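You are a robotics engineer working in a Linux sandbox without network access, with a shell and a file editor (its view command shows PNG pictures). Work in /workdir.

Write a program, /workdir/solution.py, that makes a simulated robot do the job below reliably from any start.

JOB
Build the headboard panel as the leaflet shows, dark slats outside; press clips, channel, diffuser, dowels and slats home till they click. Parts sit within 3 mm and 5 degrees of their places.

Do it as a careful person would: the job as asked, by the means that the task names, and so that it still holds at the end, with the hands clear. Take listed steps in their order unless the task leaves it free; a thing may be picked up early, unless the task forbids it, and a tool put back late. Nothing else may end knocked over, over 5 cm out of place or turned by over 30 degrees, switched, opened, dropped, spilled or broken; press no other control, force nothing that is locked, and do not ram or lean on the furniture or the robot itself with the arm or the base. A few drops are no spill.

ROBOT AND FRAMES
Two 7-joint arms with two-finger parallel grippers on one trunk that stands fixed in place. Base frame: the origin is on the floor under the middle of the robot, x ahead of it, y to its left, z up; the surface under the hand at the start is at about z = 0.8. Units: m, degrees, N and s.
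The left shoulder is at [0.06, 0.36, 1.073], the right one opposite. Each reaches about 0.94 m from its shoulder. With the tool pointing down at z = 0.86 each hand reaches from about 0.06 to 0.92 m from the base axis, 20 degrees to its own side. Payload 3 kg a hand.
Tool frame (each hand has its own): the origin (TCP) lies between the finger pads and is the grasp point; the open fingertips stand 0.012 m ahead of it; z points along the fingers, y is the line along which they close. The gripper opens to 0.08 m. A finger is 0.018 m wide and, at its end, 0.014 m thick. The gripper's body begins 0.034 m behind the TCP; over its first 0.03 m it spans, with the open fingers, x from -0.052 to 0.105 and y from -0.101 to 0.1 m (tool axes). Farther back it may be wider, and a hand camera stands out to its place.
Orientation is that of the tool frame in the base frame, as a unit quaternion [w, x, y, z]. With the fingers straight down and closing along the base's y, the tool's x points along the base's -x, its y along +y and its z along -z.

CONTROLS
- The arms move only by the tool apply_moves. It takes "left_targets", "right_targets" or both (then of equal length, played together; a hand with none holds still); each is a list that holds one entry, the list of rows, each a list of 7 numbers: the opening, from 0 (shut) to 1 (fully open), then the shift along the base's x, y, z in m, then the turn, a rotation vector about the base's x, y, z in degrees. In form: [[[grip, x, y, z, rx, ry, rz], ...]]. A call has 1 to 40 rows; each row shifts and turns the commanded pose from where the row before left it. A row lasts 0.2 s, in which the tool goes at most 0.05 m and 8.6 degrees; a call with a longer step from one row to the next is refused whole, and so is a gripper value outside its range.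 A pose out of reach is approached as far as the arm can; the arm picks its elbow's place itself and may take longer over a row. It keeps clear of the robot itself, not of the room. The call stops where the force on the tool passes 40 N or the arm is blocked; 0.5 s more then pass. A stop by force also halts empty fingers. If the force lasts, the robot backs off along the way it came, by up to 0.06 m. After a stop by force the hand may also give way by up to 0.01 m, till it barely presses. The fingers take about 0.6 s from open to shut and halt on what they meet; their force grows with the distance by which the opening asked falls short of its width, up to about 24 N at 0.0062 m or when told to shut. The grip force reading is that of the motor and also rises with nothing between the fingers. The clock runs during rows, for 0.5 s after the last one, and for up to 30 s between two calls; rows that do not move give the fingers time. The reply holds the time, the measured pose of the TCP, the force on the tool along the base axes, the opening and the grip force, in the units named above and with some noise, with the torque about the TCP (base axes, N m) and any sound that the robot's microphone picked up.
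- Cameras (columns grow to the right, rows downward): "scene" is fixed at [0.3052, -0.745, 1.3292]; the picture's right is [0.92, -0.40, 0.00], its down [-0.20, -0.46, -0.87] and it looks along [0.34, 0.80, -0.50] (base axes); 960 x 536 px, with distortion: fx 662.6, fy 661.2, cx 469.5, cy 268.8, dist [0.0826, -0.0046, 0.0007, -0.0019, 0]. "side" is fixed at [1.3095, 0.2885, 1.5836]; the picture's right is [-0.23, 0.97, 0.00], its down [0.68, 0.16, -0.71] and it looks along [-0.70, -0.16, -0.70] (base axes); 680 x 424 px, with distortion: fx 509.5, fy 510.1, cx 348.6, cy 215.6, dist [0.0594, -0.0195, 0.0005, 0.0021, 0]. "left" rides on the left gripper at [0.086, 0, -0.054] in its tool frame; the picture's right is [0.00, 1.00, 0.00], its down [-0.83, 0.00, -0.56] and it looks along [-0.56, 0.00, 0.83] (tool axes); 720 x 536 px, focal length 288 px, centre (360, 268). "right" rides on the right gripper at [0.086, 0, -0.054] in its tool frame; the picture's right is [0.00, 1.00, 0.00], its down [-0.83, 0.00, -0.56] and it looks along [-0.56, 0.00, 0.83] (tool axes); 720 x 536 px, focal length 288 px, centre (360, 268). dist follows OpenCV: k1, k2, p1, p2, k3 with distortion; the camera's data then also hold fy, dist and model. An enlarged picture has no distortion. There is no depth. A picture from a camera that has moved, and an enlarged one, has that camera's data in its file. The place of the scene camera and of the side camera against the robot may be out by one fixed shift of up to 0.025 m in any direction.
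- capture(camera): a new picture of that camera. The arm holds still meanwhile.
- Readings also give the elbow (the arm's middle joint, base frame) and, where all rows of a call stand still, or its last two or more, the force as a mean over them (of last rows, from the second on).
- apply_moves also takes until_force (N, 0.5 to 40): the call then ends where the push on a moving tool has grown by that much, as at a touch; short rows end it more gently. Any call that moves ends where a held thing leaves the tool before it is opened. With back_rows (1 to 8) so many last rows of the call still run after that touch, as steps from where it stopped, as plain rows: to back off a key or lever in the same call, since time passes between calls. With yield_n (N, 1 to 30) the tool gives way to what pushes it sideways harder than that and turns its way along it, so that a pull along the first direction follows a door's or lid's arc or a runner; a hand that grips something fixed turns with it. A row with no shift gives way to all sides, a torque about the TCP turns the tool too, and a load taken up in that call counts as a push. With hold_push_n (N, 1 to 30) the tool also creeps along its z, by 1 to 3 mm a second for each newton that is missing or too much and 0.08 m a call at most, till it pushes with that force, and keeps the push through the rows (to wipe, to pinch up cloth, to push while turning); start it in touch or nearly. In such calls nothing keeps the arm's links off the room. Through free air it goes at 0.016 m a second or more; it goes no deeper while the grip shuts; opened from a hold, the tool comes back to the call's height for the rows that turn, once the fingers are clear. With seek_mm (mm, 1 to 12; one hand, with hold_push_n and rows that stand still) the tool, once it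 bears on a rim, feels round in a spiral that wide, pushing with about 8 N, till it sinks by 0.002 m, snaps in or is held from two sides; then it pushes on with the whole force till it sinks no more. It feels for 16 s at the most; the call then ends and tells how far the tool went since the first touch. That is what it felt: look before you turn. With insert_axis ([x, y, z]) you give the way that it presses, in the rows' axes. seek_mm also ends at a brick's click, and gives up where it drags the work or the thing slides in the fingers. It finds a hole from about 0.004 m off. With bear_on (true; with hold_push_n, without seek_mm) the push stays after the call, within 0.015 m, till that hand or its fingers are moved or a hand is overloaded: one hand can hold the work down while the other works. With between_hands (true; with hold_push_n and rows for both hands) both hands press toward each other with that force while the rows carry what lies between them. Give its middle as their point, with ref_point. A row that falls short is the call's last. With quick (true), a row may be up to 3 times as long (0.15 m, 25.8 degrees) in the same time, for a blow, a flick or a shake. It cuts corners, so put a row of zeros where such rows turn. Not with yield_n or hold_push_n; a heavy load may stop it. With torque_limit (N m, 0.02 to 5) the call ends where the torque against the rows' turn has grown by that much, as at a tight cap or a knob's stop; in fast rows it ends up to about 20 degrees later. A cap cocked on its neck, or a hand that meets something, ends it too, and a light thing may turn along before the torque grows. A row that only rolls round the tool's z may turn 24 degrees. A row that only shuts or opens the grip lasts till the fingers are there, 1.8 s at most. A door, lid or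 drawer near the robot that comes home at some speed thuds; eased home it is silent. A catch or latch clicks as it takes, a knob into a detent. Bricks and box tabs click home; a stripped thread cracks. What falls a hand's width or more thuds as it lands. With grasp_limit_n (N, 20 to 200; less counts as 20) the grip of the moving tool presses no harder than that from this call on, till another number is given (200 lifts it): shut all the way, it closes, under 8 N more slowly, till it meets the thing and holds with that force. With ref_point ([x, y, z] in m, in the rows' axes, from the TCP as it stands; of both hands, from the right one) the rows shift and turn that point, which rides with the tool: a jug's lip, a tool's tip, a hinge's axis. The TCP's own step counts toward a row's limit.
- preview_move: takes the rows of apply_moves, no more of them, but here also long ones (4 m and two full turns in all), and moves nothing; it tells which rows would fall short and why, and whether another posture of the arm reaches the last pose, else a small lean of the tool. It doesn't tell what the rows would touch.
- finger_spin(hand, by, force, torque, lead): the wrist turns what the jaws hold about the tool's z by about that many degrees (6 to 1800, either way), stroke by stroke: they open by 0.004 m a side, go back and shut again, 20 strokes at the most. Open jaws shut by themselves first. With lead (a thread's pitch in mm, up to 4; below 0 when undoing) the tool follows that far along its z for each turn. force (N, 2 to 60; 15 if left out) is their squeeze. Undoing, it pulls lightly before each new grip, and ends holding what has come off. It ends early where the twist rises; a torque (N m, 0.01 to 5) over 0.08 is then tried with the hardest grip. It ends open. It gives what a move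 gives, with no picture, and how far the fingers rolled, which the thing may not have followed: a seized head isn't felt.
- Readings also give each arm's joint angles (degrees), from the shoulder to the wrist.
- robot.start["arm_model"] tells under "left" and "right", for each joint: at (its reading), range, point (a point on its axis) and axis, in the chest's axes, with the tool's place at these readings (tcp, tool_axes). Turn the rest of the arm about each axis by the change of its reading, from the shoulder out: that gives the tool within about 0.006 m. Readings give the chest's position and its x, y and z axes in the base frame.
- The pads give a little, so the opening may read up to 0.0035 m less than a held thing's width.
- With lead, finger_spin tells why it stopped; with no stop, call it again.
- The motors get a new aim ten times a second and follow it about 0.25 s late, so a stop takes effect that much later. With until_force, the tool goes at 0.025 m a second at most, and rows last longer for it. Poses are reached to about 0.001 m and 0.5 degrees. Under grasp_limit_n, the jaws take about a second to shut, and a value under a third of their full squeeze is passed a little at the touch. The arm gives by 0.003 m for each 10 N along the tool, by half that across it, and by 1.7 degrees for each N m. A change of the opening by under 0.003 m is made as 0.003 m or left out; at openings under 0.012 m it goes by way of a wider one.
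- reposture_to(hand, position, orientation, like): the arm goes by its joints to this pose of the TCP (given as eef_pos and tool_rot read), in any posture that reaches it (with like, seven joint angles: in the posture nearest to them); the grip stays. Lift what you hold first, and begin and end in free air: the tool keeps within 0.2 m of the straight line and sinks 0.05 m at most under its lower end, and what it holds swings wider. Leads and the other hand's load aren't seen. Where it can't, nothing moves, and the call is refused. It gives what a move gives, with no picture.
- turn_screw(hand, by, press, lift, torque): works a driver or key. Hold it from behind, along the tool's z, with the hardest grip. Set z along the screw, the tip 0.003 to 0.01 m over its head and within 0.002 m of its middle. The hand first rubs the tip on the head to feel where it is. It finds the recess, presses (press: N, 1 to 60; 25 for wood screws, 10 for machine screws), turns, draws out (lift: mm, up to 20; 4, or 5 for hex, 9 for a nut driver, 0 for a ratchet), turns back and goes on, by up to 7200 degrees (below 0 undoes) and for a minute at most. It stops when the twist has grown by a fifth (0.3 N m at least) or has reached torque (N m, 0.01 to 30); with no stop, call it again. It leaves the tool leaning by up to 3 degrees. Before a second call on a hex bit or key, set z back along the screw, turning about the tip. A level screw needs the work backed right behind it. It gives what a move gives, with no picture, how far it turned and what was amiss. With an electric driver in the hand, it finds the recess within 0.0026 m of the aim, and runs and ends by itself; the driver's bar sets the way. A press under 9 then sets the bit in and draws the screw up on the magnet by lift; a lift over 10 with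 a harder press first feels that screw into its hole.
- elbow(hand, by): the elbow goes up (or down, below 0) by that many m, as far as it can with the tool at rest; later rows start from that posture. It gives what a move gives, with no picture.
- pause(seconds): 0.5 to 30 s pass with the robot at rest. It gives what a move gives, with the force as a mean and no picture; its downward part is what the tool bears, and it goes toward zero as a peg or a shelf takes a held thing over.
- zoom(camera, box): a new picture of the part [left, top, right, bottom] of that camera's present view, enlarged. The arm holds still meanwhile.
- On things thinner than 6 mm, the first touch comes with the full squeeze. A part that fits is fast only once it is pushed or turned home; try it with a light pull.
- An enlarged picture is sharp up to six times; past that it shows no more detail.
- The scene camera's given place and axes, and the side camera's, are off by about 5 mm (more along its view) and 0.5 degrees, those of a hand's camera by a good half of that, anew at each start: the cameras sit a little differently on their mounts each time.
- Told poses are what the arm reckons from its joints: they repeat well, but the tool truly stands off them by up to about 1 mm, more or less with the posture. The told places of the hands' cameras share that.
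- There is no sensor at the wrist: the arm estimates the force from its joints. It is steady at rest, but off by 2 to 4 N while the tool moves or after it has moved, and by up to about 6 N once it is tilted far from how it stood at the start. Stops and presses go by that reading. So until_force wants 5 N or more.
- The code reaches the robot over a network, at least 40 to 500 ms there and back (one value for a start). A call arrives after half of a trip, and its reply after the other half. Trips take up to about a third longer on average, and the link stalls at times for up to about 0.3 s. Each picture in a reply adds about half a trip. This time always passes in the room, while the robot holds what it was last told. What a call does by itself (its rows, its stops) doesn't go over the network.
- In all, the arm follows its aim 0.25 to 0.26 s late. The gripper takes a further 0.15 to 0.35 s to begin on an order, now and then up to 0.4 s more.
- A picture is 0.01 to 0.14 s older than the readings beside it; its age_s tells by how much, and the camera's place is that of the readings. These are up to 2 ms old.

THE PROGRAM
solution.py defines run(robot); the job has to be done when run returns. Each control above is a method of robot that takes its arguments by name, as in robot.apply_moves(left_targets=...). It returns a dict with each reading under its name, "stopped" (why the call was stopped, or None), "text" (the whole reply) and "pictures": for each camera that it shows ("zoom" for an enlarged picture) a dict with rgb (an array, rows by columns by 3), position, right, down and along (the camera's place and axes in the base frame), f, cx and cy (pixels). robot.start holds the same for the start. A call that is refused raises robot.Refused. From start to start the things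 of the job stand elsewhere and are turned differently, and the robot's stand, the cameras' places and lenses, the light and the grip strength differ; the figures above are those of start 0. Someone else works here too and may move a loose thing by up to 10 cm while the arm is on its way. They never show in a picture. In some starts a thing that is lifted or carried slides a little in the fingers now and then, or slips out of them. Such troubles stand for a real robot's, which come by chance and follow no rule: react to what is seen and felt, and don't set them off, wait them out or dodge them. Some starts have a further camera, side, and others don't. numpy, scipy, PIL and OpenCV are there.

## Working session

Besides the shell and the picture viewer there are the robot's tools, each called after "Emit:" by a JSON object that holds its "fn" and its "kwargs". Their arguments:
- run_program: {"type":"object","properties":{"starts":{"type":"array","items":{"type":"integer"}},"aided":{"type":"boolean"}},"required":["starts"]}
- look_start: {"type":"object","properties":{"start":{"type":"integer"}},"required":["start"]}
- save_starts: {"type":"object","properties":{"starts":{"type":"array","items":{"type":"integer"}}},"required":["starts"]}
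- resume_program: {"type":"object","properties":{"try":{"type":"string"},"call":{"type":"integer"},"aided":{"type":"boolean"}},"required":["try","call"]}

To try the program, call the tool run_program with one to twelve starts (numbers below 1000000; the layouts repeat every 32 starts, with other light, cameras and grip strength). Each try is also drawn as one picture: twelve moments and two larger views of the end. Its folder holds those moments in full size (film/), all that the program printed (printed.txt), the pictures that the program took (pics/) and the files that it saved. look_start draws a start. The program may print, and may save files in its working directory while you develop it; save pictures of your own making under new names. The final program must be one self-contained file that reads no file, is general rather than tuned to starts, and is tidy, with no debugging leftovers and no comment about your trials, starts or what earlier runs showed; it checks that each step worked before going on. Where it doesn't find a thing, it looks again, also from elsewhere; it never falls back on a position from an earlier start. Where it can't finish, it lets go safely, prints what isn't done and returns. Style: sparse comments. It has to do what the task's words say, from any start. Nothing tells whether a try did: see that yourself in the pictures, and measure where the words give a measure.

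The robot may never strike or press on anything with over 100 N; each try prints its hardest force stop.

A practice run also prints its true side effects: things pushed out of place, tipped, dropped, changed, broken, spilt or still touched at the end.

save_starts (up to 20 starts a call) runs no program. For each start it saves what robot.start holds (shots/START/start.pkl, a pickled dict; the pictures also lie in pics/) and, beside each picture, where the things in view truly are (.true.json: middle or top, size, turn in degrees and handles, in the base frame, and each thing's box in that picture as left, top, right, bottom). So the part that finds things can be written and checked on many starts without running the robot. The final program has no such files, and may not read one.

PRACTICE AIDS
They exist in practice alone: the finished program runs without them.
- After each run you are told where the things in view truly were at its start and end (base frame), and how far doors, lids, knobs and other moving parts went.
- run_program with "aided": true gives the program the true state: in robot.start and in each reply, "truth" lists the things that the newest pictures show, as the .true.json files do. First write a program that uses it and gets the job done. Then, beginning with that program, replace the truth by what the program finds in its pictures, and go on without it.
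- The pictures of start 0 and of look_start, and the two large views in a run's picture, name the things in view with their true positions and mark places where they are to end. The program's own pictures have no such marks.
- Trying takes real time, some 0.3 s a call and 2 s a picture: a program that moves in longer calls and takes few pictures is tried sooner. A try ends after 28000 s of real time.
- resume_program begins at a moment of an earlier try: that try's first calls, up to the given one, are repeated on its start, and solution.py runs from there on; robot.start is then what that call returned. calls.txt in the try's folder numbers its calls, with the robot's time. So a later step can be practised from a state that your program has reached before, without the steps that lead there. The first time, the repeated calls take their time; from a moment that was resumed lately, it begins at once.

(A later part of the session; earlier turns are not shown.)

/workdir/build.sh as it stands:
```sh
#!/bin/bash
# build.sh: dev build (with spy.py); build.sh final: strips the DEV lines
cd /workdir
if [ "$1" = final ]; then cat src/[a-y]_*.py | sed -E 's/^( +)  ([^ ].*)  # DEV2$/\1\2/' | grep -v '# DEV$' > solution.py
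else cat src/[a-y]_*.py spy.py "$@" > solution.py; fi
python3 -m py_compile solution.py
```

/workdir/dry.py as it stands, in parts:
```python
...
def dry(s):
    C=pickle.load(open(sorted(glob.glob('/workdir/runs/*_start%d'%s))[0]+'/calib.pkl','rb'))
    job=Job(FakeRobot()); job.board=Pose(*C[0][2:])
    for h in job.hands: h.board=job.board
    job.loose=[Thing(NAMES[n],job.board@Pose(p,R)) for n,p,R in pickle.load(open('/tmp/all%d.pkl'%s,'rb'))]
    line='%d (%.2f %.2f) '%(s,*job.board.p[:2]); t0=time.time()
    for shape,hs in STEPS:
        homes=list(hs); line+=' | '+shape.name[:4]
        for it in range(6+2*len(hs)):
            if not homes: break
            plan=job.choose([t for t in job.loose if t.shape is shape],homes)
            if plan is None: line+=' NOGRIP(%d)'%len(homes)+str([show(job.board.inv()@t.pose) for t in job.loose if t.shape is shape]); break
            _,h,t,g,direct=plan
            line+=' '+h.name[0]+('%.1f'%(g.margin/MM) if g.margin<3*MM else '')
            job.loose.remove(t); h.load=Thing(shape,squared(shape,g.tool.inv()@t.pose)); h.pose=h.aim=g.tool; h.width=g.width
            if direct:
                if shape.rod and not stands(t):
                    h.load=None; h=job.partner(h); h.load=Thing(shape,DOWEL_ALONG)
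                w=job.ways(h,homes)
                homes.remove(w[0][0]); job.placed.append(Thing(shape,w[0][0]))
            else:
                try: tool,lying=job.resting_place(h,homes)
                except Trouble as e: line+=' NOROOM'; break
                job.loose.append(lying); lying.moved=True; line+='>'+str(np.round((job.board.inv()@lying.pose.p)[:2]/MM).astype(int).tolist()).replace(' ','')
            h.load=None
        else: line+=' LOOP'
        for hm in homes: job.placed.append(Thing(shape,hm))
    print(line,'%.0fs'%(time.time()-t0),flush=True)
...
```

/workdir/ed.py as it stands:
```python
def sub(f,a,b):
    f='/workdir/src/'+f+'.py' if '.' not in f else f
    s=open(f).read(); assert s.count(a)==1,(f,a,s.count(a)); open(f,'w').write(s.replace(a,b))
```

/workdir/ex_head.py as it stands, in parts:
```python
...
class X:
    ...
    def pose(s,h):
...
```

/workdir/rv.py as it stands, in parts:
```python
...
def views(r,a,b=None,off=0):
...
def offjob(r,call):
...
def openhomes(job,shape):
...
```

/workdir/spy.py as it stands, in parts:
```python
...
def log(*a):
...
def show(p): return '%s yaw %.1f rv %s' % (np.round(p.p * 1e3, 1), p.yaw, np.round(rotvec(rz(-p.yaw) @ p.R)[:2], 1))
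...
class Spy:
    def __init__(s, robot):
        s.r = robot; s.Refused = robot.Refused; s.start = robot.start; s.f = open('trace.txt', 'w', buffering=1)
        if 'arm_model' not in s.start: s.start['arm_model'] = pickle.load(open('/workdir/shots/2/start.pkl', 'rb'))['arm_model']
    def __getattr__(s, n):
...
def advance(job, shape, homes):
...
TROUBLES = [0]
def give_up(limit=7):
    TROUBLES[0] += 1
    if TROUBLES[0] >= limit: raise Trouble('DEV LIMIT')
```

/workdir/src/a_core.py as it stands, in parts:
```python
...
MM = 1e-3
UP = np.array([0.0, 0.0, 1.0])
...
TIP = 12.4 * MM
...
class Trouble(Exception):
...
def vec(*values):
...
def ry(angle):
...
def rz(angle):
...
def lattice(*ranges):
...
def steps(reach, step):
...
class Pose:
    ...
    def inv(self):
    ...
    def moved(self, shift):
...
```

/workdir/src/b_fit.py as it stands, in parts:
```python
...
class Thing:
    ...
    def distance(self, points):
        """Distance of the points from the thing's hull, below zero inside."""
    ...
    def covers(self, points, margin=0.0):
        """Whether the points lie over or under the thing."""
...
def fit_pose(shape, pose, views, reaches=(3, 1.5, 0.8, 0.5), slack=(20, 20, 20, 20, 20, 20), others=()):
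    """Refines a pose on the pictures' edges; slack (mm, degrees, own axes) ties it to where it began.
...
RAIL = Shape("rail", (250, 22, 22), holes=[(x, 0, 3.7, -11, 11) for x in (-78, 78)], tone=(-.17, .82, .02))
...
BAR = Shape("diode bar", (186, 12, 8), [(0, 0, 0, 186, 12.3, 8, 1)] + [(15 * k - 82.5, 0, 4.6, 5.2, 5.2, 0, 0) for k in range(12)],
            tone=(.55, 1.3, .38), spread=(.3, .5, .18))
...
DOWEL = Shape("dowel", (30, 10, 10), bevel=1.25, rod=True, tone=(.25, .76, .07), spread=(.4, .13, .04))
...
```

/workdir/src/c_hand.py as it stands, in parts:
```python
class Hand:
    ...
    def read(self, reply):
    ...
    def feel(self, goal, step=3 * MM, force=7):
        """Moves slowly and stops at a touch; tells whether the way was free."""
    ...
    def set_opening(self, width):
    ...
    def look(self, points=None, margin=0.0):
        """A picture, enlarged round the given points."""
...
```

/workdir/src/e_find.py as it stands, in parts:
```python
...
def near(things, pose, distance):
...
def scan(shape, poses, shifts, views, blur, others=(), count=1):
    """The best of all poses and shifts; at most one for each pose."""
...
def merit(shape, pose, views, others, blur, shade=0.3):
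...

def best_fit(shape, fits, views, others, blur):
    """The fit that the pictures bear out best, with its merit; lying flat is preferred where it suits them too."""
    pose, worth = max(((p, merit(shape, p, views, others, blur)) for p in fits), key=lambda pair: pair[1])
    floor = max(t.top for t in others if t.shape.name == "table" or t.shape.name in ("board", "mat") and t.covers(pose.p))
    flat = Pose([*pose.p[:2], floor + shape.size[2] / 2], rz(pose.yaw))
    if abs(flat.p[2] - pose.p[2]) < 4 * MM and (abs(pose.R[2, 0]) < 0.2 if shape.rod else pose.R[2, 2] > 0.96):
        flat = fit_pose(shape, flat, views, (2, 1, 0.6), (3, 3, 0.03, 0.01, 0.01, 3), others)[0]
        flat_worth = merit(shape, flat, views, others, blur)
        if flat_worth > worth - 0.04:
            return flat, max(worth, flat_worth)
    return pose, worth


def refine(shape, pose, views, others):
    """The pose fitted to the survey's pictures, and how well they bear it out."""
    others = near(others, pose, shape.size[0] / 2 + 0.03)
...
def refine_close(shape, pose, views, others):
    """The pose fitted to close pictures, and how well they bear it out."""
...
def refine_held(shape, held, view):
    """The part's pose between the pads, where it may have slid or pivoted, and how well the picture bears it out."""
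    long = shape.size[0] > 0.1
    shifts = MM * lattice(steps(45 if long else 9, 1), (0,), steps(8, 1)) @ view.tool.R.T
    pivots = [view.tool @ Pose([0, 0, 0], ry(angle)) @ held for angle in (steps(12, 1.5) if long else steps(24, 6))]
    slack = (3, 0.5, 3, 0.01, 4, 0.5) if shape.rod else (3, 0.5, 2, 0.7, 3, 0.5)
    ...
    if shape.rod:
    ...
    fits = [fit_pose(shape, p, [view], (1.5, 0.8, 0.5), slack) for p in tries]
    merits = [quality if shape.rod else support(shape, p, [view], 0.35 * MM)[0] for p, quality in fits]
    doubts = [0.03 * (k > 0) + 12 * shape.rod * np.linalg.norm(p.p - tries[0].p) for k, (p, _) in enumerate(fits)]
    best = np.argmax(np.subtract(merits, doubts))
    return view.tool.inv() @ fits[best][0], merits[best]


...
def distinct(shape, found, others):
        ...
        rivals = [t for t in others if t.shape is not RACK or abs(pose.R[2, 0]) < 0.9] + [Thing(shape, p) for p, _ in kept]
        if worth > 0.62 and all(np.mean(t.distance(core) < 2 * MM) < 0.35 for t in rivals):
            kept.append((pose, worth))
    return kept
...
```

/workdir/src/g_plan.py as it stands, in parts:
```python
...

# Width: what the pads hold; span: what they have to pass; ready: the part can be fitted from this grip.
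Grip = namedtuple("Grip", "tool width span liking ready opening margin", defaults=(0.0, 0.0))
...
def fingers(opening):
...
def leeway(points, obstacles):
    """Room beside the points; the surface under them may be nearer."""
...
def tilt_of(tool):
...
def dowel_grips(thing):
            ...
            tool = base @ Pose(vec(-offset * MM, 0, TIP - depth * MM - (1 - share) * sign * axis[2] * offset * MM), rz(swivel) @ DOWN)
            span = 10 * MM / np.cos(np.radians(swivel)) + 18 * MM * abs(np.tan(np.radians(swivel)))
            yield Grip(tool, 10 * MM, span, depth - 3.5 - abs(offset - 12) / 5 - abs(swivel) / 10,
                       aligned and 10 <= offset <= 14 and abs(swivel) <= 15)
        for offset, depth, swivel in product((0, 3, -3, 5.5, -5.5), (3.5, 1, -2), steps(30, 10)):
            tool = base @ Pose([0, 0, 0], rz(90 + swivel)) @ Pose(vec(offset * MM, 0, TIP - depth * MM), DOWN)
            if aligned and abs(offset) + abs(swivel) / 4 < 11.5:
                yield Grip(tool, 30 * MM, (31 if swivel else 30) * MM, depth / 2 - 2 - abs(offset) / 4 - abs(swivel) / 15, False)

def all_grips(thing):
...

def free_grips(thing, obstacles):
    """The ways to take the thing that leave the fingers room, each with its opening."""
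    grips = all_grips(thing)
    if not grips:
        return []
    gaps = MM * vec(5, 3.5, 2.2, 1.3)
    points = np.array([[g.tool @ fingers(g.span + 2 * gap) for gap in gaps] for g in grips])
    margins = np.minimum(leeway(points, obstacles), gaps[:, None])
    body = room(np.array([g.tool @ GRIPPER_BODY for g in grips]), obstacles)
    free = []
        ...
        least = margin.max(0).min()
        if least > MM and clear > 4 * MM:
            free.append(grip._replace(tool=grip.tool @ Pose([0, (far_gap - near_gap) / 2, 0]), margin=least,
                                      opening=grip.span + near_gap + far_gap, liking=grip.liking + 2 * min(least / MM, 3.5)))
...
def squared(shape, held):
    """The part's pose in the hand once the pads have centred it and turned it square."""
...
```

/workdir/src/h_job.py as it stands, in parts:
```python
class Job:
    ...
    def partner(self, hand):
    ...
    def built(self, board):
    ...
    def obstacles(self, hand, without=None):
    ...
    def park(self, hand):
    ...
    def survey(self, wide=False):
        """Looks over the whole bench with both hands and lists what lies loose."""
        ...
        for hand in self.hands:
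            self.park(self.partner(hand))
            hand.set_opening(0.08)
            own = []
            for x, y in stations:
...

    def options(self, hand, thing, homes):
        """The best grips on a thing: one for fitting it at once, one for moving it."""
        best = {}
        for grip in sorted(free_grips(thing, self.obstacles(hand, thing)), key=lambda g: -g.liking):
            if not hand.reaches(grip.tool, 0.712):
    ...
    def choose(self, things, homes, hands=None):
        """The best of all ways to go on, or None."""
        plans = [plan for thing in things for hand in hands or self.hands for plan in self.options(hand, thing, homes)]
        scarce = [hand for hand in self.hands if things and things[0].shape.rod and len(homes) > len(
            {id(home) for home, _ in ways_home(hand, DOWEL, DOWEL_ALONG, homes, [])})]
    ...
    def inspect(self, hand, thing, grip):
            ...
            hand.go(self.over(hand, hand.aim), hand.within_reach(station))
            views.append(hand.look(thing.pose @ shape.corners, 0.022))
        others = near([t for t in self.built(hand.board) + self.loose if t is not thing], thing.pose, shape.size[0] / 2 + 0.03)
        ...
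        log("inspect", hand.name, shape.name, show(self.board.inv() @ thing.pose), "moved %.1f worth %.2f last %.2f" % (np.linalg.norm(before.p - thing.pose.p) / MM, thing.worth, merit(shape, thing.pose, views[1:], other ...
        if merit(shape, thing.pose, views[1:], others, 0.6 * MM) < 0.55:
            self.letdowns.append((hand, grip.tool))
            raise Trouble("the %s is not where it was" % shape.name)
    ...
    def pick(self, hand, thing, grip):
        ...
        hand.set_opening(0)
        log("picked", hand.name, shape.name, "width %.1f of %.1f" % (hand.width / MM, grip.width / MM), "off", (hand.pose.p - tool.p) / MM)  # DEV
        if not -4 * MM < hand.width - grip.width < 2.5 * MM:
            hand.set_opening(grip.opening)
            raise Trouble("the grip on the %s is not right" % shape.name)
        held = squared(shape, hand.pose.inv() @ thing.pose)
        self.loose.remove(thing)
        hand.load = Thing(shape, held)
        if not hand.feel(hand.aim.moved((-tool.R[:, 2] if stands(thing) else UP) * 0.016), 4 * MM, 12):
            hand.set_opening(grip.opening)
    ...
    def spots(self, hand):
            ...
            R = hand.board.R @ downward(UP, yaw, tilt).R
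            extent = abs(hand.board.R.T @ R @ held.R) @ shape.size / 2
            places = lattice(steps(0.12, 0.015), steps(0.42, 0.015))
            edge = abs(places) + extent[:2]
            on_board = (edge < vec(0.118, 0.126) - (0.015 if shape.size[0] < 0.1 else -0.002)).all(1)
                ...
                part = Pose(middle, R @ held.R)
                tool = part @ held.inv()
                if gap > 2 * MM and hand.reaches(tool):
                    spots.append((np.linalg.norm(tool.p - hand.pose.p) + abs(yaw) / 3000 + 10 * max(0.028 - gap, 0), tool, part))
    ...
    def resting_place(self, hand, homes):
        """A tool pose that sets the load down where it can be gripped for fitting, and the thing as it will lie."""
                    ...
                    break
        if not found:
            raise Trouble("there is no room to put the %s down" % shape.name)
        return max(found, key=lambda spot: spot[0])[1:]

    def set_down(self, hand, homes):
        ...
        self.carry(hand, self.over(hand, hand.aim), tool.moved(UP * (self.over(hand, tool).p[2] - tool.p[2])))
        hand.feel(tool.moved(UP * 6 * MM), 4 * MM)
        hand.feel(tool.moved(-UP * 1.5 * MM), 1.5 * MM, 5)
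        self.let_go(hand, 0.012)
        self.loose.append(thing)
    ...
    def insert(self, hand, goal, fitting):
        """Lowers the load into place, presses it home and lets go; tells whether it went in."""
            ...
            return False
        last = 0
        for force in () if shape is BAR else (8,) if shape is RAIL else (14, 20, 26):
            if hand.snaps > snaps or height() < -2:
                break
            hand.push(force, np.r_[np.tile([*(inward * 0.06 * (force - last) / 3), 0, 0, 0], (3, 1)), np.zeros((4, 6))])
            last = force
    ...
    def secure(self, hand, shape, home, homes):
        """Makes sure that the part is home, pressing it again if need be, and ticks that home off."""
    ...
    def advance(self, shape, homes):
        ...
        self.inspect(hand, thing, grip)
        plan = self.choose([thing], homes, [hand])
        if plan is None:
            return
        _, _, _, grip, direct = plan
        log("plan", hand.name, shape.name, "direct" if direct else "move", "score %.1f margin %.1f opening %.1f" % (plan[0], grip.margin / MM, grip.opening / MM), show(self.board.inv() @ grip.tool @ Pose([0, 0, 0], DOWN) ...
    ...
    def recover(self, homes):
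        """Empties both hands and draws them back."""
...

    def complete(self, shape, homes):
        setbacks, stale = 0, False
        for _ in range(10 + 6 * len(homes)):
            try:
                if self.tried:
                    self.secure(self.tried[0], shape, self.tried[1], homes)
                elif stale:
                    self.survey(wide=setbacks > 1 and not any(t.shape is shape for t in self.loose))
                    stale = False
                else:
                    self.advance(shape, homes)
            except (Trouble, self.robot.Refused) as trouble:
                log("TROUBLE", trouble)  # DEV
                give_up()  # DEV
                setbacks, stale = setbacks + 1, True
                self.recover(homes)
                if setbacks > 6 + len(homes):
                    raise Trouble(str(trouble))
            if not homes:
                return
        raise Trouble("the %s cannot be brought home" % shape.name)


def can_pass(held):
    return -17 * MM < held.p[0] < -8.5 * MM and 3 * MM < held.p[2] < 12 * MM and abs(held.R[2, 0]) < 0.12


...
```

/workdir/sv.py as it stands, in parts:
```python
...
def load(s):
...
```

```bash
cd /workdir && cat > /tmp/e6.py <<'EOF'
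import sys; sys.path.insert(0,'/workdir')
from ed import sub
sub('e_find','merits = [quality if shape.rod','merits = [quality ** 2 if shape.rod')
sub('e_find','12 * shape.rod * np.linalg','20 * shape.rod * np.linalg')
# standing dowels
sub('e_find','''    floor = max(t.top for t in others if t.shape.name == "table" or t.shape.name in ("board", "mat") and t.covers(pose.p))
    flat = Pose([*pose.p[:2], floor + shape.size[2] / 2], rz(pose.yaw))
''','''    if shape.rod and worth < 0.7:
        upright = Pose([*pose.p[:2], floor_under(pose, others) + shape.size[0] / 2], ry(90))
        upright = scan(shape, [upright], MM * lattice(steps(21, 1.5), steps(21, 1.5), (0,)), views, 1.2 * MM, others)[0]
        upright = fit_pose(shape, upright, views, (2, 1, 0.6), (1, 3, 3, 0.01, 0.5, 0.5), others)[0]
        if merit(shape, upright, views, others, blur) > worth:
            return upright, merit(shape, upright, views, others, blur)
    flat = Pose([*pose.p[:2], floor_under(pose, others) + shape.size[2] / 2], rz(pose.yaw))
''')
sub('e_find','''def best_fit(''','''def floor_under(pose, things):
    return max(t.top for t in things if t.shape.name == "table" or t.shape.name in ("board", "mat") and t.covers(pose.p))


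def best_fit(''')
sub('g_plan','''            span = 10 * MM / np.cos(np.radians(swivel)) + 18 * MM * abs(np.tan(np.radians(swivel)))
            yield Grip(tool, 10 * MM, span, depth - 3.5 - abs(offset - 12) / 5 - abs(swivel) / 10,
                       aligned and 10 <= offset <= 14 and abs(swivel) <= 15)
''','''            span = 10 * MM / np.cos(np.radians(swivel)) + 18 * MM * abs(np.tan(np.radians(swivel)))
            if offset + abs(swivel) / 5 <= 17:
                yield Grip(tool, 10 * MM, span, depth - 3.5 - abs(offset - 12) / 5 - (swivel / 13) ** 2,
                           aligned and 10 <= offset <= 14 and abs(swivel) <= 15)
''')
sub('g_plan','abs(offset) / 4 - abs(swivel) / 15, False)','abs(offset) / 4 - (swivel / 16) ** 2, False)')
sub('h_job','''        if merit(shape, thing.pose, views[1:], others, 0.6 * MM) < 0.55:
''','''        if thing.worth < 0.53 or merit(shape, thing.pose, views[1:], others, 0.6 * MM) < 0.65 * thing.worth:
''')
sub('h_job','''            views.append(hand.look(thing.pose @ shape.corners, 0.022))''','''            views.append(hand.look(thing.pose @ shape.corners, 0.03 if thing.moved else 0.022))''')
sub('h_job','''            extent = abs(hand.board.R.T @ R @ held.R) @ shape.size / 2
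''','''            extent = abs(hand.board.R.T @ R @ held.R) @ shape.size / 2
            lift = max(MM - extent[2] - ((fingers(hand.width) - held.p) @ R[2]).min(), 0)
''')
sub('h_job','''                tool = part @ held.inv()
                if gap > 2''','''                tool = part.moved(UP * lift) @ held.inv()
                if gap > 2''')
sub('h_job','''        if not found:
            raise Trouble("there is no room to put the %s down" % shape.name)
        return max(found, key=lambda spot: spot[0])[1:]
''','''        if found:
            return max(found, key=lambda spot: spot[0])[1:]
        tool = Pose([*self.board.p[:2] + (0, hand.side * 0.07), self.board.p[2] + TIP], hand.aim.R)
        return tool, Thing(shape, tool @ hand.load.pose)
''')
sub('h_job','''        hand.feel(tool.moved(UP * 6 * MM), 4 * MM)
        hand.feel(tool.moved(-UP * 1.5 * MM), 1.5 * MM, 5)
''','''        if hand.feel(tool.moved(UP * 6 * MM), 4 * MM):
            hand.feel(tool.moved(-UP * 1.5 * MM), 1.5 * MM, 5)
''')
sub('h_job','''        last = 0
        for force in () if shape is BAR else (8,) if shape is RAIL else (14, 20, 26):
''','''        last, drift = 0, 0.11 if shape.rod else 0.06
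        for force in {BAR: (), RAIL: (8,), DOWEL: (13, 18)}.get(shape, (14, 20, 26)):
''')
sub('h_job','(inward * 0.06 * (force','(inward * drift * (force')
s=open('/workdir/src/h_job.py').read()
a=s.index('    def complete('); b=s.index('def can_pass(')
s=s[:a]+'''    def complete(self, shape, homes):
        """Fills the homes; after a setback it looks everything over again."""
        stale, effort, setbacks = False, 0, 0
        while homes:
            count = len(homes)
            try:
                if self.tried:
                    self.secure(self.tried[0], shape, self.tried[1], homes)
                elif stale:
                    self.survey(wide=setbacks > 1 and not any(t.shape is shape for t in self.loose))
                    stale = False
                else:
                    self.advance(shape, homes)
            except (Trouble, self.robot.Refused) as trouble:
                log("TROUBLE", trouble)  # DEV
                give_up()  # DEV
                stale, setbacks = True, setbacks + 1
                if setbacks > 8:
                    raise
                self.recover(homes)
            effort, setbacks = (effort + 1, setbacks) if len(homes) == count else (0, 0)
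            if effort > 30:
                raise Trouble("the %s cannot be brought home" % shape.name)


'''+s[b:]
open('/workdir/src/h_job.py','w').write(s)
sub('h_job','''            self.park(self.partner(hand))
            hand.set_opening(0.08)
''','''            self.park(self.partner(hand))
            hand.set_opening(0 if hand.holds else 0.08)
''')
sub('spy.py','give_up(limit=7)','give_up(limit=14)')
EOF
python3 /tmp/e6.py; ./build.sh; cat > /tmp/h.py <<'EOF'
import sys; sys.path.insert(0,'/workdir')
from rv import *
job=offjob('020_start64',827); V=views('020_start64',828,832)
t=min((t for t in job.loose if t.shape is DOWEL),key=lambda t:np.linalg.norm(t.pose.p-job.board@vec(.015,-.075,0)))
others=near([x for x in job.built(job.hands[0].board)+job.loose if x is not t],t.pose,.045)
p,w=refine_close(DOWEL,t.pose,V,others); print(show(job.board.inv()@p),w,p.R[:,0])
job=offjob('020_start74',671); h=job.hands[1]
t=min((t for t in job.loose if t.shape is DOWEL),key=lambda t:t.pose.p[1])
g=[x for x in free_grips(t,job.obstacles(h,t)) if not x.ready and abs(tilt_of(x.tool))<1][0]
job.loose.remove(t); h.load=Thing(DOWEL,squared(DOWEL,g.tool.inv()@t.pose)); h.pose=h.aim=g.tool; h.width=.0086
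tool,ly=job.resting_place(h,openhomes(job,DOWEL)); print(show(job.board.inv()@tool),tilt_of(tool),show(job.board.inv()@ly.pose),(job.board.inv()@tool@fingers(.0086))[...,2].min())
EOF
python3 /tmp/h.py; (timeout 500 python3 dry.py 32 33 34 36 38 39 > /tmp/d1.txt 2>&1 &) ; timeout 500 python3 dry.py 40 41 42 43 44 46 > /tmp/d2.txt 2>&1; for i in $(seq 20); do pgrep -f "python3 dry.py" >/dev/null || break; sleep 3; done; cat /tmp/d1.txt /tmp/d2.txt | sed -E 's/(l>\[-?[0-9]+,[0-9]+\] )\1{3,}/\1... /; s/\| rail.*diff r//; s/\| pale.*//'
```

```text
[ 10.7 -70.1  14.7] yaw -101.8 rv [-77.9  63.2] 0.9096698915197494 [-0. -0. -1.]
[-118.9 -195.4    1.5] yaw -179.8 rv [180.  -0.] 0.0 [-118.9 -195.4  -12.9] yaw 90.2 rv [180.  -0.] -0.010933773593880071
32 (0.69 0.05)   | dowe r l l l l l>[-60,390] l l>[-60,390] l r>[-15,-60] r 
33 (0.69 -0.05)   | dowe r l l l l2.2 l1.6 l>[-60,375] l l>[-45,210] l 
34 (0.54 0.00)   | dowe l l l l l l>[-60,360] l l>[-15,90] l NOGRIP(1)['[220.3 178.6  24. ] yaw 130.3 rv [-10.4  36.2]'] 
36 (0.69 -0.10)   | dowe l l l l l2.5 l>[-45,90] l l>[-75,345] l r>[-15,-60] r 
38 (0.69 -0.00)   | dowe r l l l l l>[-60,390] l l>[-60,390] l l>[-15,90] r 
39 (0.49 -0.05)   | dowe l l l l r l2.2 r2.9 l>[-75,270] l 
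40 (0.64 -0.05)   | dowe l l l l l NOGRIP(3)['[-165.8  256.5  -22. ] yaw 27.5 rv [-0. -0.]', '[-173.6  270.8  -22. ] yaw 28.5 rv [ 0. -0.]', '[-158.4   64.   -19.6] yaw 103.5 rv [ -1.  -18.5]'] 
41 (0.69 -0.05)   | dowe r l l l l l>[-75,360] l l>[-30,90] l r>[-15,-75] r 
42 (0.54 0.10)   | dowe l l l l l r2.8 l2.1 l1.2>[0,105] l 
43 (0.49 0.05)   | dowe l l l l r r>[-15,-60] r l>[-60,390] l l>[-15,90] l 
44 (0.54 0.00)   | dowe l l l l l>[-60,390] l r>[-120,-195] r l2.5>[-15,90] l l>[-15,75] l 
46 (0.64 -0.05)   | dowe l l l l2.2 l>[45,90] l l>[-15,90] l l>[-15,90] l l>[-15,90] l 
```

```bash
cd /workdir && cat > /tmp/e7.py <<'EOF'
import sys; sys.path.insert(0,'/workdir')
from ed import sub
sub('e_find','''            return flat, max(worth, flat_worth)
    return pose, worth
''','''            return flat, max(worth, flat_worth)
    if shape.rod and abs(pose.R[2, 0]) < 0.7:
        ends = (pose @ Pose([x, 0, 0]) for x in (-13 * MM, 13 * MM))
        pose = pose.moved(UP * np.clip(max(floor_under(end, others) + 4.5 * MM - end.p[2] for end in ends), 0, 3 * MM))
    return pose, worth
''')
sub('e_find','''        if worth > 0.62 and all(np.mean(t.distance(core) < 2 * MM) < 0.35 for t in rivals):
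''','''        afloat = shape.rod and min(t.distance(core).min() for t in others) > 10 * MM
        if worth > 0.62 and not afloat and all(np.mean(t.distance(core) < 2 * MM) < 0.35 for t in rivals):
''')
sub('g_plan','''def free_grips(thing, obstacles):
    """The ways to take the thing that leave the fingers room, each with its opening."""
    grips = all_grips(thing)
    if not grips:
        return []
    gaps = MM * vec(5, 3.5, 2.2, 1.3)
    points = np.array([[g.tool @ fingers(g.span + 2 * gap) for gap in gaps] for g in grips])
    margins = np.minimum(leeway(points, obstacles), gaps[:, None])
''','''def free_grips(thing, obstacles, scoop=False):
    """The ways to take the thing that leave the fingers room; scooping ones may take a neighbour of its kind along."""
    grips = [g._replace(ready=False, width=None) if scoop else g for g in all_grips(thing)]
    if not grips:
        return []
    gaps = MM * vec(5, 3.5, 2.2, 1.3, 0.6, *(12, 16, 20, 24))[:9 if scoop else 4]
    points = np.array([[g.tool @ fingers(g.span + 2 * gap) for gap in gaps] for g in grips])
    margins = np.minimum(leeway(points, obstacles), gaps[:, None])
    if scoop:
        margins = np.minimum(margins, leeway(points[:, 4], [t for t in obstacles if t.shape is not thing.shape])[:, None] + 0.5 * MM)
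'''.replace('*(12, 16, 20, 24))','12, 16, 20, 24)'))
sub('g_plan','''        if least > MM and clear > 4 * MM:
''','''        if least > (0.2 if scoop else 1) * MM and clear > 4 * MM and grip.span + near_gap + far_gap < 0.078:
''')
sub('g_plan','# Width: what the pads hold; span','# Width: what the pads hold, if known; span')
sub('h_job','''    def options(self, hand, thing, homes):''','''    def options(self, hand, thing, homes, scoop=False):''')
sub('h_job','free_grips(thing, self.obstacles(hand, thing)), key','free_grips(thing, self.obstacles(hand, thing), scoop), key')
sub('h_job','''        plans = [plan for thing in things for hand in hands or self.hands for plan in self.options(hand, thing, homes)]
''','''        for scoop in (False, True):
            plans = [plan for thing in things for hand in hands or self.hands for plan in self.options(hand, thing, homes, scoop)]
            if plans:
                break
''')
sub('h_job','''"width %.1f of %.1f" % (hand.width / MM, grip.width / MM)''','''"width %.1f of %.1f" % (hand.width / MM, (grip.width or 0) / MM)''')
sub('h_job','''        if not -4 * MM < hand.width - grip.width < 2.5 * MM:
''','''        if not hand.holds or grip.width and not -4 * MM < hand.width - grip.width < 2.5 * MM:
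''')
sub('g_plan','''            if aligned and abs(offset) + abs(swivel) / 4 < 11.5:
                yield Grip(tool, 30 * MM, (31 if swivel else 30) * MM, depth''','''            if aligned and abs(offset) + abs(swivel) / 4 < 11.5:
                yield Grip(tool, None, (31 if swivel else 30) * MM, depth''')
sub('h_job','''        held = squared(shape, hand.pose.inv() @ thing.pose)
''','''        held = squared(shape, hand.pose.inv() @ thing.pose)
        if shape.rod and abs(held.R[1, 0]) > 0.8 and hand.width < 22 * MM:
            held = Pose(held.p)
''')
# second look keeps both hands' options open
sub('h_job','''        plan = self.choose([thing], homes, [hand])
        if plan is None:
            return
''','''        plan = self.choose([thing], homes, [hand])
        if plan is None or grip.width and plan[3].margin < MM:
            return
''')
sub('dry.py','h.width=g.width','h.width=g.width or g.span')
sub('dry.py',"line+=' '+h.name[0]+","line+=' '+h.name[0]+('S' if g.opening>g.span+.012 or g.margin<MM else '')+")
EOF
python3 /tmp/e7.py; ./build.sh; (timeout 300 python3 tf.py 34 37 > /tmp/t1.txt &) ; timeout 200 python3 tf.py 40;  timeout 300 python3 dry.py 40 | sed -E 's/\| rail.*diff r//; s/\| pale.*//'; cat /tmp/t1.txt
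```

```text
40 rack 0.96 rail 0.87 pale 0.94 dark 0.89 diod 0.82 diff 0.86 dowe 0.74 chan 0.82 clip 0.76 ERR dowel 4  21s
40 (0.64 -0.05)   | dowe l l l l l lS>[0,105] l l lS0.6>[-15,75] l 
34 rack 0.93 rail 0.88 pale 0.87 dark 0.90 diod 0.83 diff 0.87 dowe 0.71(N7) chan 0.82 clip 0.78 ERR dowel 100  19s
37 rack 0.96 rail 0.88 pale 0.93 dark 0.89 diod 0.85 diff 0.86 dowe 0.76(N7) chan 0.82 clip 0.63 ERR clip 7 ERR dowel 240  48s
```

```bash
cd /workdir && python3 - <<'EOF'
import sys; sys.path.insert(0,'/workdir')
from ed import sub
sub('h_job','''        _, hand, thing, grip, _ = plan
        self.inspect''','''        promise, hand, thing, grip, _ = plan
        self.inspect''')
sub('h_job','if plan is None or grip.width and plan[3].margin < MM:','if plan is None or plan[0] < promise - 4:')
EOF
./build.sh; ls -l --time-style=full-iso runs/020_start*/film.png runs/020_start*/log.txt | awk '{print $7,$9}'; df -h /workdir | tail -1; du -sh runs
```

```text
00:00:00.000000000 runs/020_start64/film.png
00:12:59.674380018 runs/020_start64/log.txt
00:00:00.000000000 runs/020_start66/film.png
00:47:04.586477777 runs/020_start66/log.txt
00:00:00.000000000 runs/020_start71/film.png
00:16:14.982389355 runs/020_start71/log.txt
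00:00:00.000000000 runs/020_start74/film.png
00:29:02.666426055 runs/020_start74/log.txt
/dev/vda        252G  3.9G   78G   5% /
2.4G	runs
```

Emit:
{"fn": "run_program", "kwargs": {"starts": [96,72,79,77,70,78]}}

```text
start 96: the program ran to its end; ended at 1358 s after 668 calls; force stops 0; side effects: none; picture: runs/021_start96/film.png
truly, at the start (base frame, m): oak edge rail middle [0.69, -0.295, 0.82], turned 0.0 degrees; oak edge rail middle [0.69, -0.35, 0.82], turned 0.0 degrees; yellow diode bar middle [0.69, -0.189, 0.813], turned -96.0 degrees; steel channel clip middle [0.525, -0.082, 0.808], turned -97.0 degrees; steel channel clip middle [0.568, -0.179, 0.817], turned -54.0 degrees; aluminium light channel middle [0.725, -0.135, 0.816], turned -90.0 degrees; opal diffuser middle [0.725, -0.239, 0.815], turned -90.0 degrees; slat dowel middle [0.557, 0.525, 0.805], turned 105.0 degrees; slat dowel middle [0.785, 0.536, 0.805], turned 42.0 degrees; slat dowel middle [0.643, 0.421, 0.814], turned 80.0 degrees; slat dowel middle [0.668, 0.509, 0.805], turned 162.0 degrees; slat dowel middle [0.532, 0.24, 0.811], turned 143.0 degrees; slat dowel middle [0.548, 0.301, 0.814], turned 14.0 degrees; slat dowel middle [0.601, 0.325, 0.814], turned -22.0 degrees; slat dowel middle [0.526, 0.016, 0.805], turned 16.0 degrees; pale oak slat middle [0.766, 0.444, 0.818], turned 106.0 degrees
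truly, at the end (base frame, m): oak edge rail middle [0.798, 0.051, 0.84], turned 90.0 degrees; oak edge rail middle [0.582, 0.051, 0.843], turned 90.0 degrees; yellow diode bar middle [0.69, 0.051, 0.841], turned -90.0 degrees; steel channel clip middle [0.745, 0.051, 0.838], turned -90.0 degrees; steel channel clip middle [0.635, 0.051, 0.84], turned -90.0 degrees; aluminium light channel middle [0.69, 0.051, 0.842], turned -90.0 degrees; opal diffuser middle [0.725, -0.239, 0.815], turned -90.0 degrees; slat dowel middle [0.557, 0.525, 0.805], turned 105.0 degrees; slat dowel middle [0.785, 0.536, 0.805], turned 42.0 degrees; slat dowel middle [0.643, 0.421, 0.814], turned 80.0 degrees; slat dowel middle [0.668, 0.509, 0.805], turned 162.0 degrees; slat dowel middle [0.532, 0.24, 0.81], turned 150.0 degrees; slat dowel middle [0.548, 0.301, 0.814], turned 14.0 degrees; slat dowel middle [0.601, 0.325, 0.814], turned -22.0 degrees; slat dowel middle [0.526, 0.016, 0.805], turned 16.0 degrees; pale oak slat middle [0.766, 0.444, 0.818], turned 106.0 degrees
Stopped, because no diode bar is found that can be gripped. Not fitted: 1 x diode bar, 1 x diffuser, 8 x dowel, 2 x pale slat, 2 x dark slat.

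start 72: the program ran to its end; ended at 2086 s after 1025 calls; force stops 0; side effects: none; picture: runs/021_start72/film.png
truly, at the start (base frame, m): oak edge rail middle [0.64, -0.395, 0.82], turned 0.0 degrees; oak edge rail middle [0.691, -0.45, 0.82], turned 179.0 degrees; yellow diode bar middle [0.709, -0.297, 0.813], turned 85.0 degrees; steel channel clip middle [0.51, -0.445, 0.817], turned 63.0 degrees; steel channel clip middle [0.542, -0.324, 0.817], turned -136.0 degrees; aluminium light channel middle [0.675, -0.235, 0.816], turned -90.0 degrees; opal diffuser middle [0.675, -0.339, 0.815], turned -90.0 degrees; slat dowel middle [0.713, 0.403, 0.805], turned -118.0 degrees; slat dowel middle [0.512, 0.429, 0.805], turned -146.0 degrees; slat dowel middle [0.595, 0.41, 0.805], turned 132.0 degrees; slat dowel middle [0.647, 0.415, 0.805], turned 0.0 degrees; slat dowel middle [0.474, 0.207, 0.805], turned -61.0 degrees; slat dowel middle [0.47, 0.182, 0.805], turned 115.0 degrees; slat dowel middle [0.466, 0.221, 0.805], turned 115.0 degrees; slat dowel middle [0.482, 0.015, 0.805], turned -169.0 degrees; pale oak slat middle [0.675, 0.335, 0.818], turned -90.0 degrees
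truly, at the end (base frame, m): oak edge rail middle [0.749, -0.049, 0.838], turned 90.0 degrees; oak edge rail middle [0.533, -0.05, 0.838], turned -90.0 degrees; yellow diode bar middle [0.642, -0.049, 0.837], turned 90.0 degrees; steel channel clip middle [0.586, -0.049, 0.835], turned 90.0 degrees; steel channel clip middle [0.696, -0.049, 0.835], turned -90.0 degrees; aluminium light channel middle [0.641, -0.049, 0.839], turned -90.0 degrees; opal diffuser middle [0.641, -0.049, 0.85], turned -90.0 degrees; slat dowel middle [0.701, -0.153, 0.83], turned 165.0 degrees; slat dowel middle [0.581, -0.101, 0.83], turned -1.0 degrees; slat dowel middle [0.581, 0.055, 0.83], turned 58.0 degrees; slat dowel middle [0.581, 0.003, 0.83], turned -75.0 degrees; slat dowel middle [0.701, 0.055, 0.83], turned 13.0 degrees; slat dowel middle [0.581, -0.153, 0.83], turned -45.0 degrees; slat dowel middle [0.701, 0.002, 0.831], turned -165.0 degrees; slat dowel middle [0.701, -0.102, 0.831], turned -15.0 degrees; pale oak slat middle [0.641, 0.003, 0.836], turned -90.0 degrees
The panel is assembled.

start 79: the program ran to its end; ended at 1520 s after 818 calls; force stops 0; side effects: none; picture: runs/021_start79/film.png
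truly, at the start (base frame, m): oak edge rail middle [0.64, -0.295, 0.82], turned 0.0 degrees; oak edge rail middle [0.64, -0.35, 0.82], turned 0.0 degrees; yellow diode bar middle [0.675, -0.187, 0.813], turned -90.0 degrees; steel channel clip middle [0.503, -0.133, 0.817], turned -91.0 degrees; steel channel clip middle [0.51, -0.235, 0.817], turned 27.0 degrees; aluminium light channel middle [0.675, -0.135, 0.816], turned -90.0 degrees; opal diffuser middle [0.675, -0.239, 0.815], turned -90.0 degrees; slat dowel middle [0.512, 0.518, 0.805], turned 122.0 degrees; slat dowel middle [0.577, 0.513, 0.805], turned 153.0 degrees; slat dowel middle [0.493, 0.416, 0.814], turned 156.0 degrees; slat dowel middle [0.579, 0.461, 0.814], turned -20.0 degrees; slat dowel middle [0.536, 0.191, 0.814], turned -91.0 degrees; slat dowel middle [0.472, 0.415, 0.805], turned -148.0 degrees; slat dowel middle [0.477, 0.191, 0.805], turned 172.0 degrees; slat dowel middle [0.499, 0.022, 0.814], turned -115.0 degrees; pale oak slat middle [0.744, 0.51, 0.809], turned 89.0 degrees
truly, at the end (base frame, m): oak edge rail middle [0.533, 0.05, 0.838], turned 90.0 degrees; oak edge rail middle [0.749, 0.05, 0.838], turned 90.0 degrees; yellow diode bar middle [0.641, 0.05, 0.837], turned -90.0 degrees; steel channel clip middle [0.586, 0.05, 0.835], turned -90.0 degrees; steel channel clip middle [0.696, 0.05, 0.835], turned 90.0 degrees; aluminium light channel middle [0.641, 0.05, 0.839], turned -90.0 degrees; opal diffuser middle [0.641, 0.05, 0.85], turned -90.0 degrees; slat dowel middle [0.581, -0.054, 0.83], turned -11.0 degrees; slat dowel middle [0.581, -0.002, 0.83], turned -7.0 degrees; slat dowel middle [0.701, -0.054, 0.83], turned -12.0 degrees; slat dowel middle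 [0.581, 0.102, 0.83], turned 16.0 degrees; slat dowel middle [0.701, 0.102, 0.83], turned 15.0 degrees; slat dowel middle [0.581, 0.154, 0.83], turned 13.0 degrees; slat dowel middle [0.701, -0.002, 0.83], turned 15.0 degrees; slat dowel middle [0.701, 0.154, 0.83], turned 16.0 degrees; pale oak slat middle [0.641, 0.102, 0.836], turned 90.0 degrees
The panel is assembled.

start 77: the program ran to its end; ended at 1613 s after 889 calls; force stops 0; side effects: none; picture: runs/021_start77/film.png
truly, at the start (base frame, m): oak edge rail middle [0.64, -0.295, 0.82], turned 0.0 degrees; oak edge rail middle [0.605, -0.383, 0.82], turned 157.0 degrees; yellow diode bar middle [0.675, -0.187, 0.813], turned -90.0 degrees; steel channel clip middle [0.518, -0.11, 0.817], turned -48.0 degrees; steel channel clip middle [0.502, -0.238, 0.817], turned 19.0 degrees; aluminium light channel middle [0.675, -0.135, 0.816], turned -90.0 degrees; opal diffuser middle [0.675, -0.239, 0.815], turned -90.0 degrees; slat dowel middle [0.576, 0.518, 0.805], turned -17.0 degrees; slat dowel middle [0.47, 0.458, 0.805], turned 148.0 degrees; slat dowel middle [0.611, 0.477, 0.814], turned -20.0 degrees; slat dowel middle [0.47, 0.345, 0.805], turned -170.0 degrees; slat dowel middle [0.55, 0.211, 0.814], turned -15.0 degrees; slat dowel middle [0.497, 0.319, 0.814], turned -16.0 degrees; slat dowel middle [0.465, 0.254, 0.805], turned 131.0 degrees; slat dowel middle [0.499, 0.215, 0.814], turned -32.0 degrees; pale oak slat middle [0.823, 0.545, 0.814], turned 17.0 degrees
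truly, at the end (base frame, m): oak edge rail middle [0.533, 0.05, 0.838], turned 90.0 degrees; oak edge rail middle [0.749, 0.05, 0.838], turned -90.0 degrees; yellow diode bar middle [0.641, 0.05, 0.837], turned -90.0 degrees; steel channel clip middle [0.586, 0.05, 0.835], turned -90.0 degrees; steel channel clip middle [0.696, 0.05, 0.835], turned 90.0 degrees; aluminium light channel middle [0.641, 0.05, 0.839], turned -90.0 degrees; opal diffuser middle [0.641, 0.05, 0.85], turned -90.0 degrees; slat dowel middle [0.581, -0.002, 0.83], turned 3.0 degrees; slat dowel middle [0.581, 0.102, 0.83], turned -165.0 degrees; slat dowel middle [0.581, -0.054, 0.83], turned 16.0 degrees; slat dowel middle [0.581, 0.154, 0.831], turned 163.0 degrees; slat dowel middle [0.701, 0.102, 0.831], turned -16.0 degrees; slat dowel middle [0.701, -0.054, 0.83], turned 16.0 degrees; slat dowel middle [0.701, 0.154, 0.83], turned -76.0 degrees; slat dowel middle [0.701, -0.002, 0.83], turned 15.0 degrees; pale oak slat middle [0.641, -0.002, 0.836], turned 90.0 degrees
The panel is assembled.

start 70: the program ran to its end; ended at 957 s after 587 calls; force stops 0; side effects: none; picture: runs/021_start70/film.png
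truly, at the start (base frame, m): oak edge rail middle [0.69, -0.345, 0.82], turned 0.0 degrees; oak edge rail middle [0.69, -0.4, 0.82], turned 0.0 degrees; yellow diode bar middle [0.725, -0.237, 0.813], turned -90.0 degrees; steel channel clip middle [0.528, -0.174, 0.811], turned 101.0 degrees; steel channel clip middle [0.598, -0.28, 0.817], turned 138.0 degrees; aluminium light channel middle [0.725, -0.185, 0.816], turned -90.0 degrees; opal diffuser middle [0.725, -0.289, 0.815], turned -90.0 degrees; slat dowel middle [0.793, 0.403, 0.814], turned 2.0 degrees; slat dowel middle [0.539, 0.443, 0.805], turned 117.0 degrees; slat dowel middle [0.571, 0.427, 0.814], turned -154.0 degrees; slat dowel middle [0.605, 0.351, 0.814], turned -113.0 degrees; slat dowel middle [0.548, 0.122, 0.814], turned 156.0 degrees; slat dowel middle [0.544, 0.076, 0.814], turned -124.0 degrees; slat dowel middle [0.611, 0.219, 0.814], turned 61.0 degrees; slat dowel middle [0.525, 0.333, 0.805], turned 5.0 degrees; pale oak slat middle [0.685, 0.528, 0.809], turned 149.0 degrees
truly, at the end (base frame, m): oak edge rail middle [0.798, 0.001, 0.838], turned 90.0 degrees; oak edge rail middle [0.583, 0.0, 0.838], turned 90.0 degrees; yellow diode bar middle [0.691, 0.0, 0.837], turned -90.0 degrees; steel channel clip middle [0.636, 0.0, 0.835], turned 90.0 degrees; steel channel clip middle [0.746, 0.0, 0.835], turned 90.0 degrees; aluminium light channel middle [0.691, 0.0, 0.839], turned -90.0 degrees; opal diffuser middle [0.725, -0.289, 0.815], turned -90.0 degrees; slat dowel middle [0.794, 0.403, 0.814], turned 2.0 degrees; slat dowel middle [0.539, 0.443, 0.805], turned 117.0 degrees; slat dowel middle [0.571, 0.427, 0.814], turned -154.0 degrees; slat dowel middle [0.605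, 0.351, 0.814], turned -113.0 degrees; slat dowel middle [0.548, 0.122, 0.814], turned 156.0 degrees; slat dowel middle [0.544, 0.076, 0.814], turned -126.0 degrees; slat dowel middle [0.611, 0.219, 0.814], turned 61.0 degrees; slat dowel middle [0.525, 0.333, 0.805], turned 5.0 degrees; pale oak slat middle [0.685, 0.528, 0.809], turned 149.0 degrees
Stopped, because no diffuser is found that can be gripped. Not fitted: 1 x diffuser, 8 x dowel, 2 x pale slat, 2 x dark slat.

start 78: the program ran to its end; ended at 1766 s after 864 calls; force stops 0; side effects: none; picture: runs/021_start78/film.png
truly, at the start (base frame, m): oak edge rail middle [0.64, -0.395, 0.82], turned 0.0 degrees; oak edge rail middle [0.64, -0.45, 0.82], turned 0.0 degrees; yellow diode bar middle [0.675, -0.287, 0.813], turned -90.0 degrees; steel channel clip middle [0.506, -0.263, 0.817], turned 120.0 degrees; steel channel clip middle [0.503, -0.341, 0.817], turned 39.0 degrees; aluminium light channel middle [0.675, -0.235, 0.816], turned -90.0 degrees; opal diffuser middle [0.675, -0.339, 0.815], turned -90.0 degrees; slat dowel middle [0.601, 0.428, 0.805], turned -38.0 degrees; slat dowel middle [0.733, 0.417, 0.805], turned -134.0 degrees; slat dowel middle [0.484, 0.386, 0.805], turned 108.0 degrees; slat dowel middle [0.722, 0.302, 0.814], turned -86.0 degrees; slat dowel middle [0.55, 0.2, 0.814], turned 23.0 degrees; slat dowel middle [0.502, 0.053, 0.814], turned 15.0 degrees; slat dowel middle [0.48, 0.045, 0.805], turned -178.0 degrees; slat dowel middle [0.559, 0.101, 0.814], turned -87.0 degrees; pale oak slat middle [0.675, 0.335, 0.818], turned -90.0 degrees
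truly, at the end (base frame, m): oak edge rail middle [0.749, -0.05, 0.838], turned 90.0 degrees; oak edge rail middle [0.533, -0.051, 0.838], turned 90.0 degrees; yellow diode bar middle [0.641, -0.05, 0.837], turned -90.0 degrees; steel channel clip middle [0.696, -0.05, 0.835], turned 90.0 degrees; steel channel clip middle [0.586, -0.05, 0.835], turned 90.0 degrees; aluminium light channel middle [0.641, -0.05, 0.839], turned -90.0 degrees; opal diffuser middle [0.641, -0.05, 0.85], turned -90.0 degrees; slat dowel middle [0.701, -0.154, 0.83], turned 2.0 degrees; slat dowel middle [0.581, -0.154, 0.831], turned 2.0 degrees; slat dowel middle [0.581, 0.054, 0.83], turned -44.0 degrees; slat dowel middle [0.581, 0.002, 0.83], turned -14.0 degrees; slat dowel middle [0.701, -0.102, 0.83], turned 15.0 degrees; slat dowel middle [0.701, 0.002, 0.83], turned 15.0 degrees; slat dowel middle [0.701, 0.054, 0.83], turned 45.0 degrees; slat dowel middle [0.581, -0.102, 0.83], turned -14.0 degrees; pale oak slat middle [0.641, -0.102, 0.836], turned -90.0 degrees
The panel is assembled.
```

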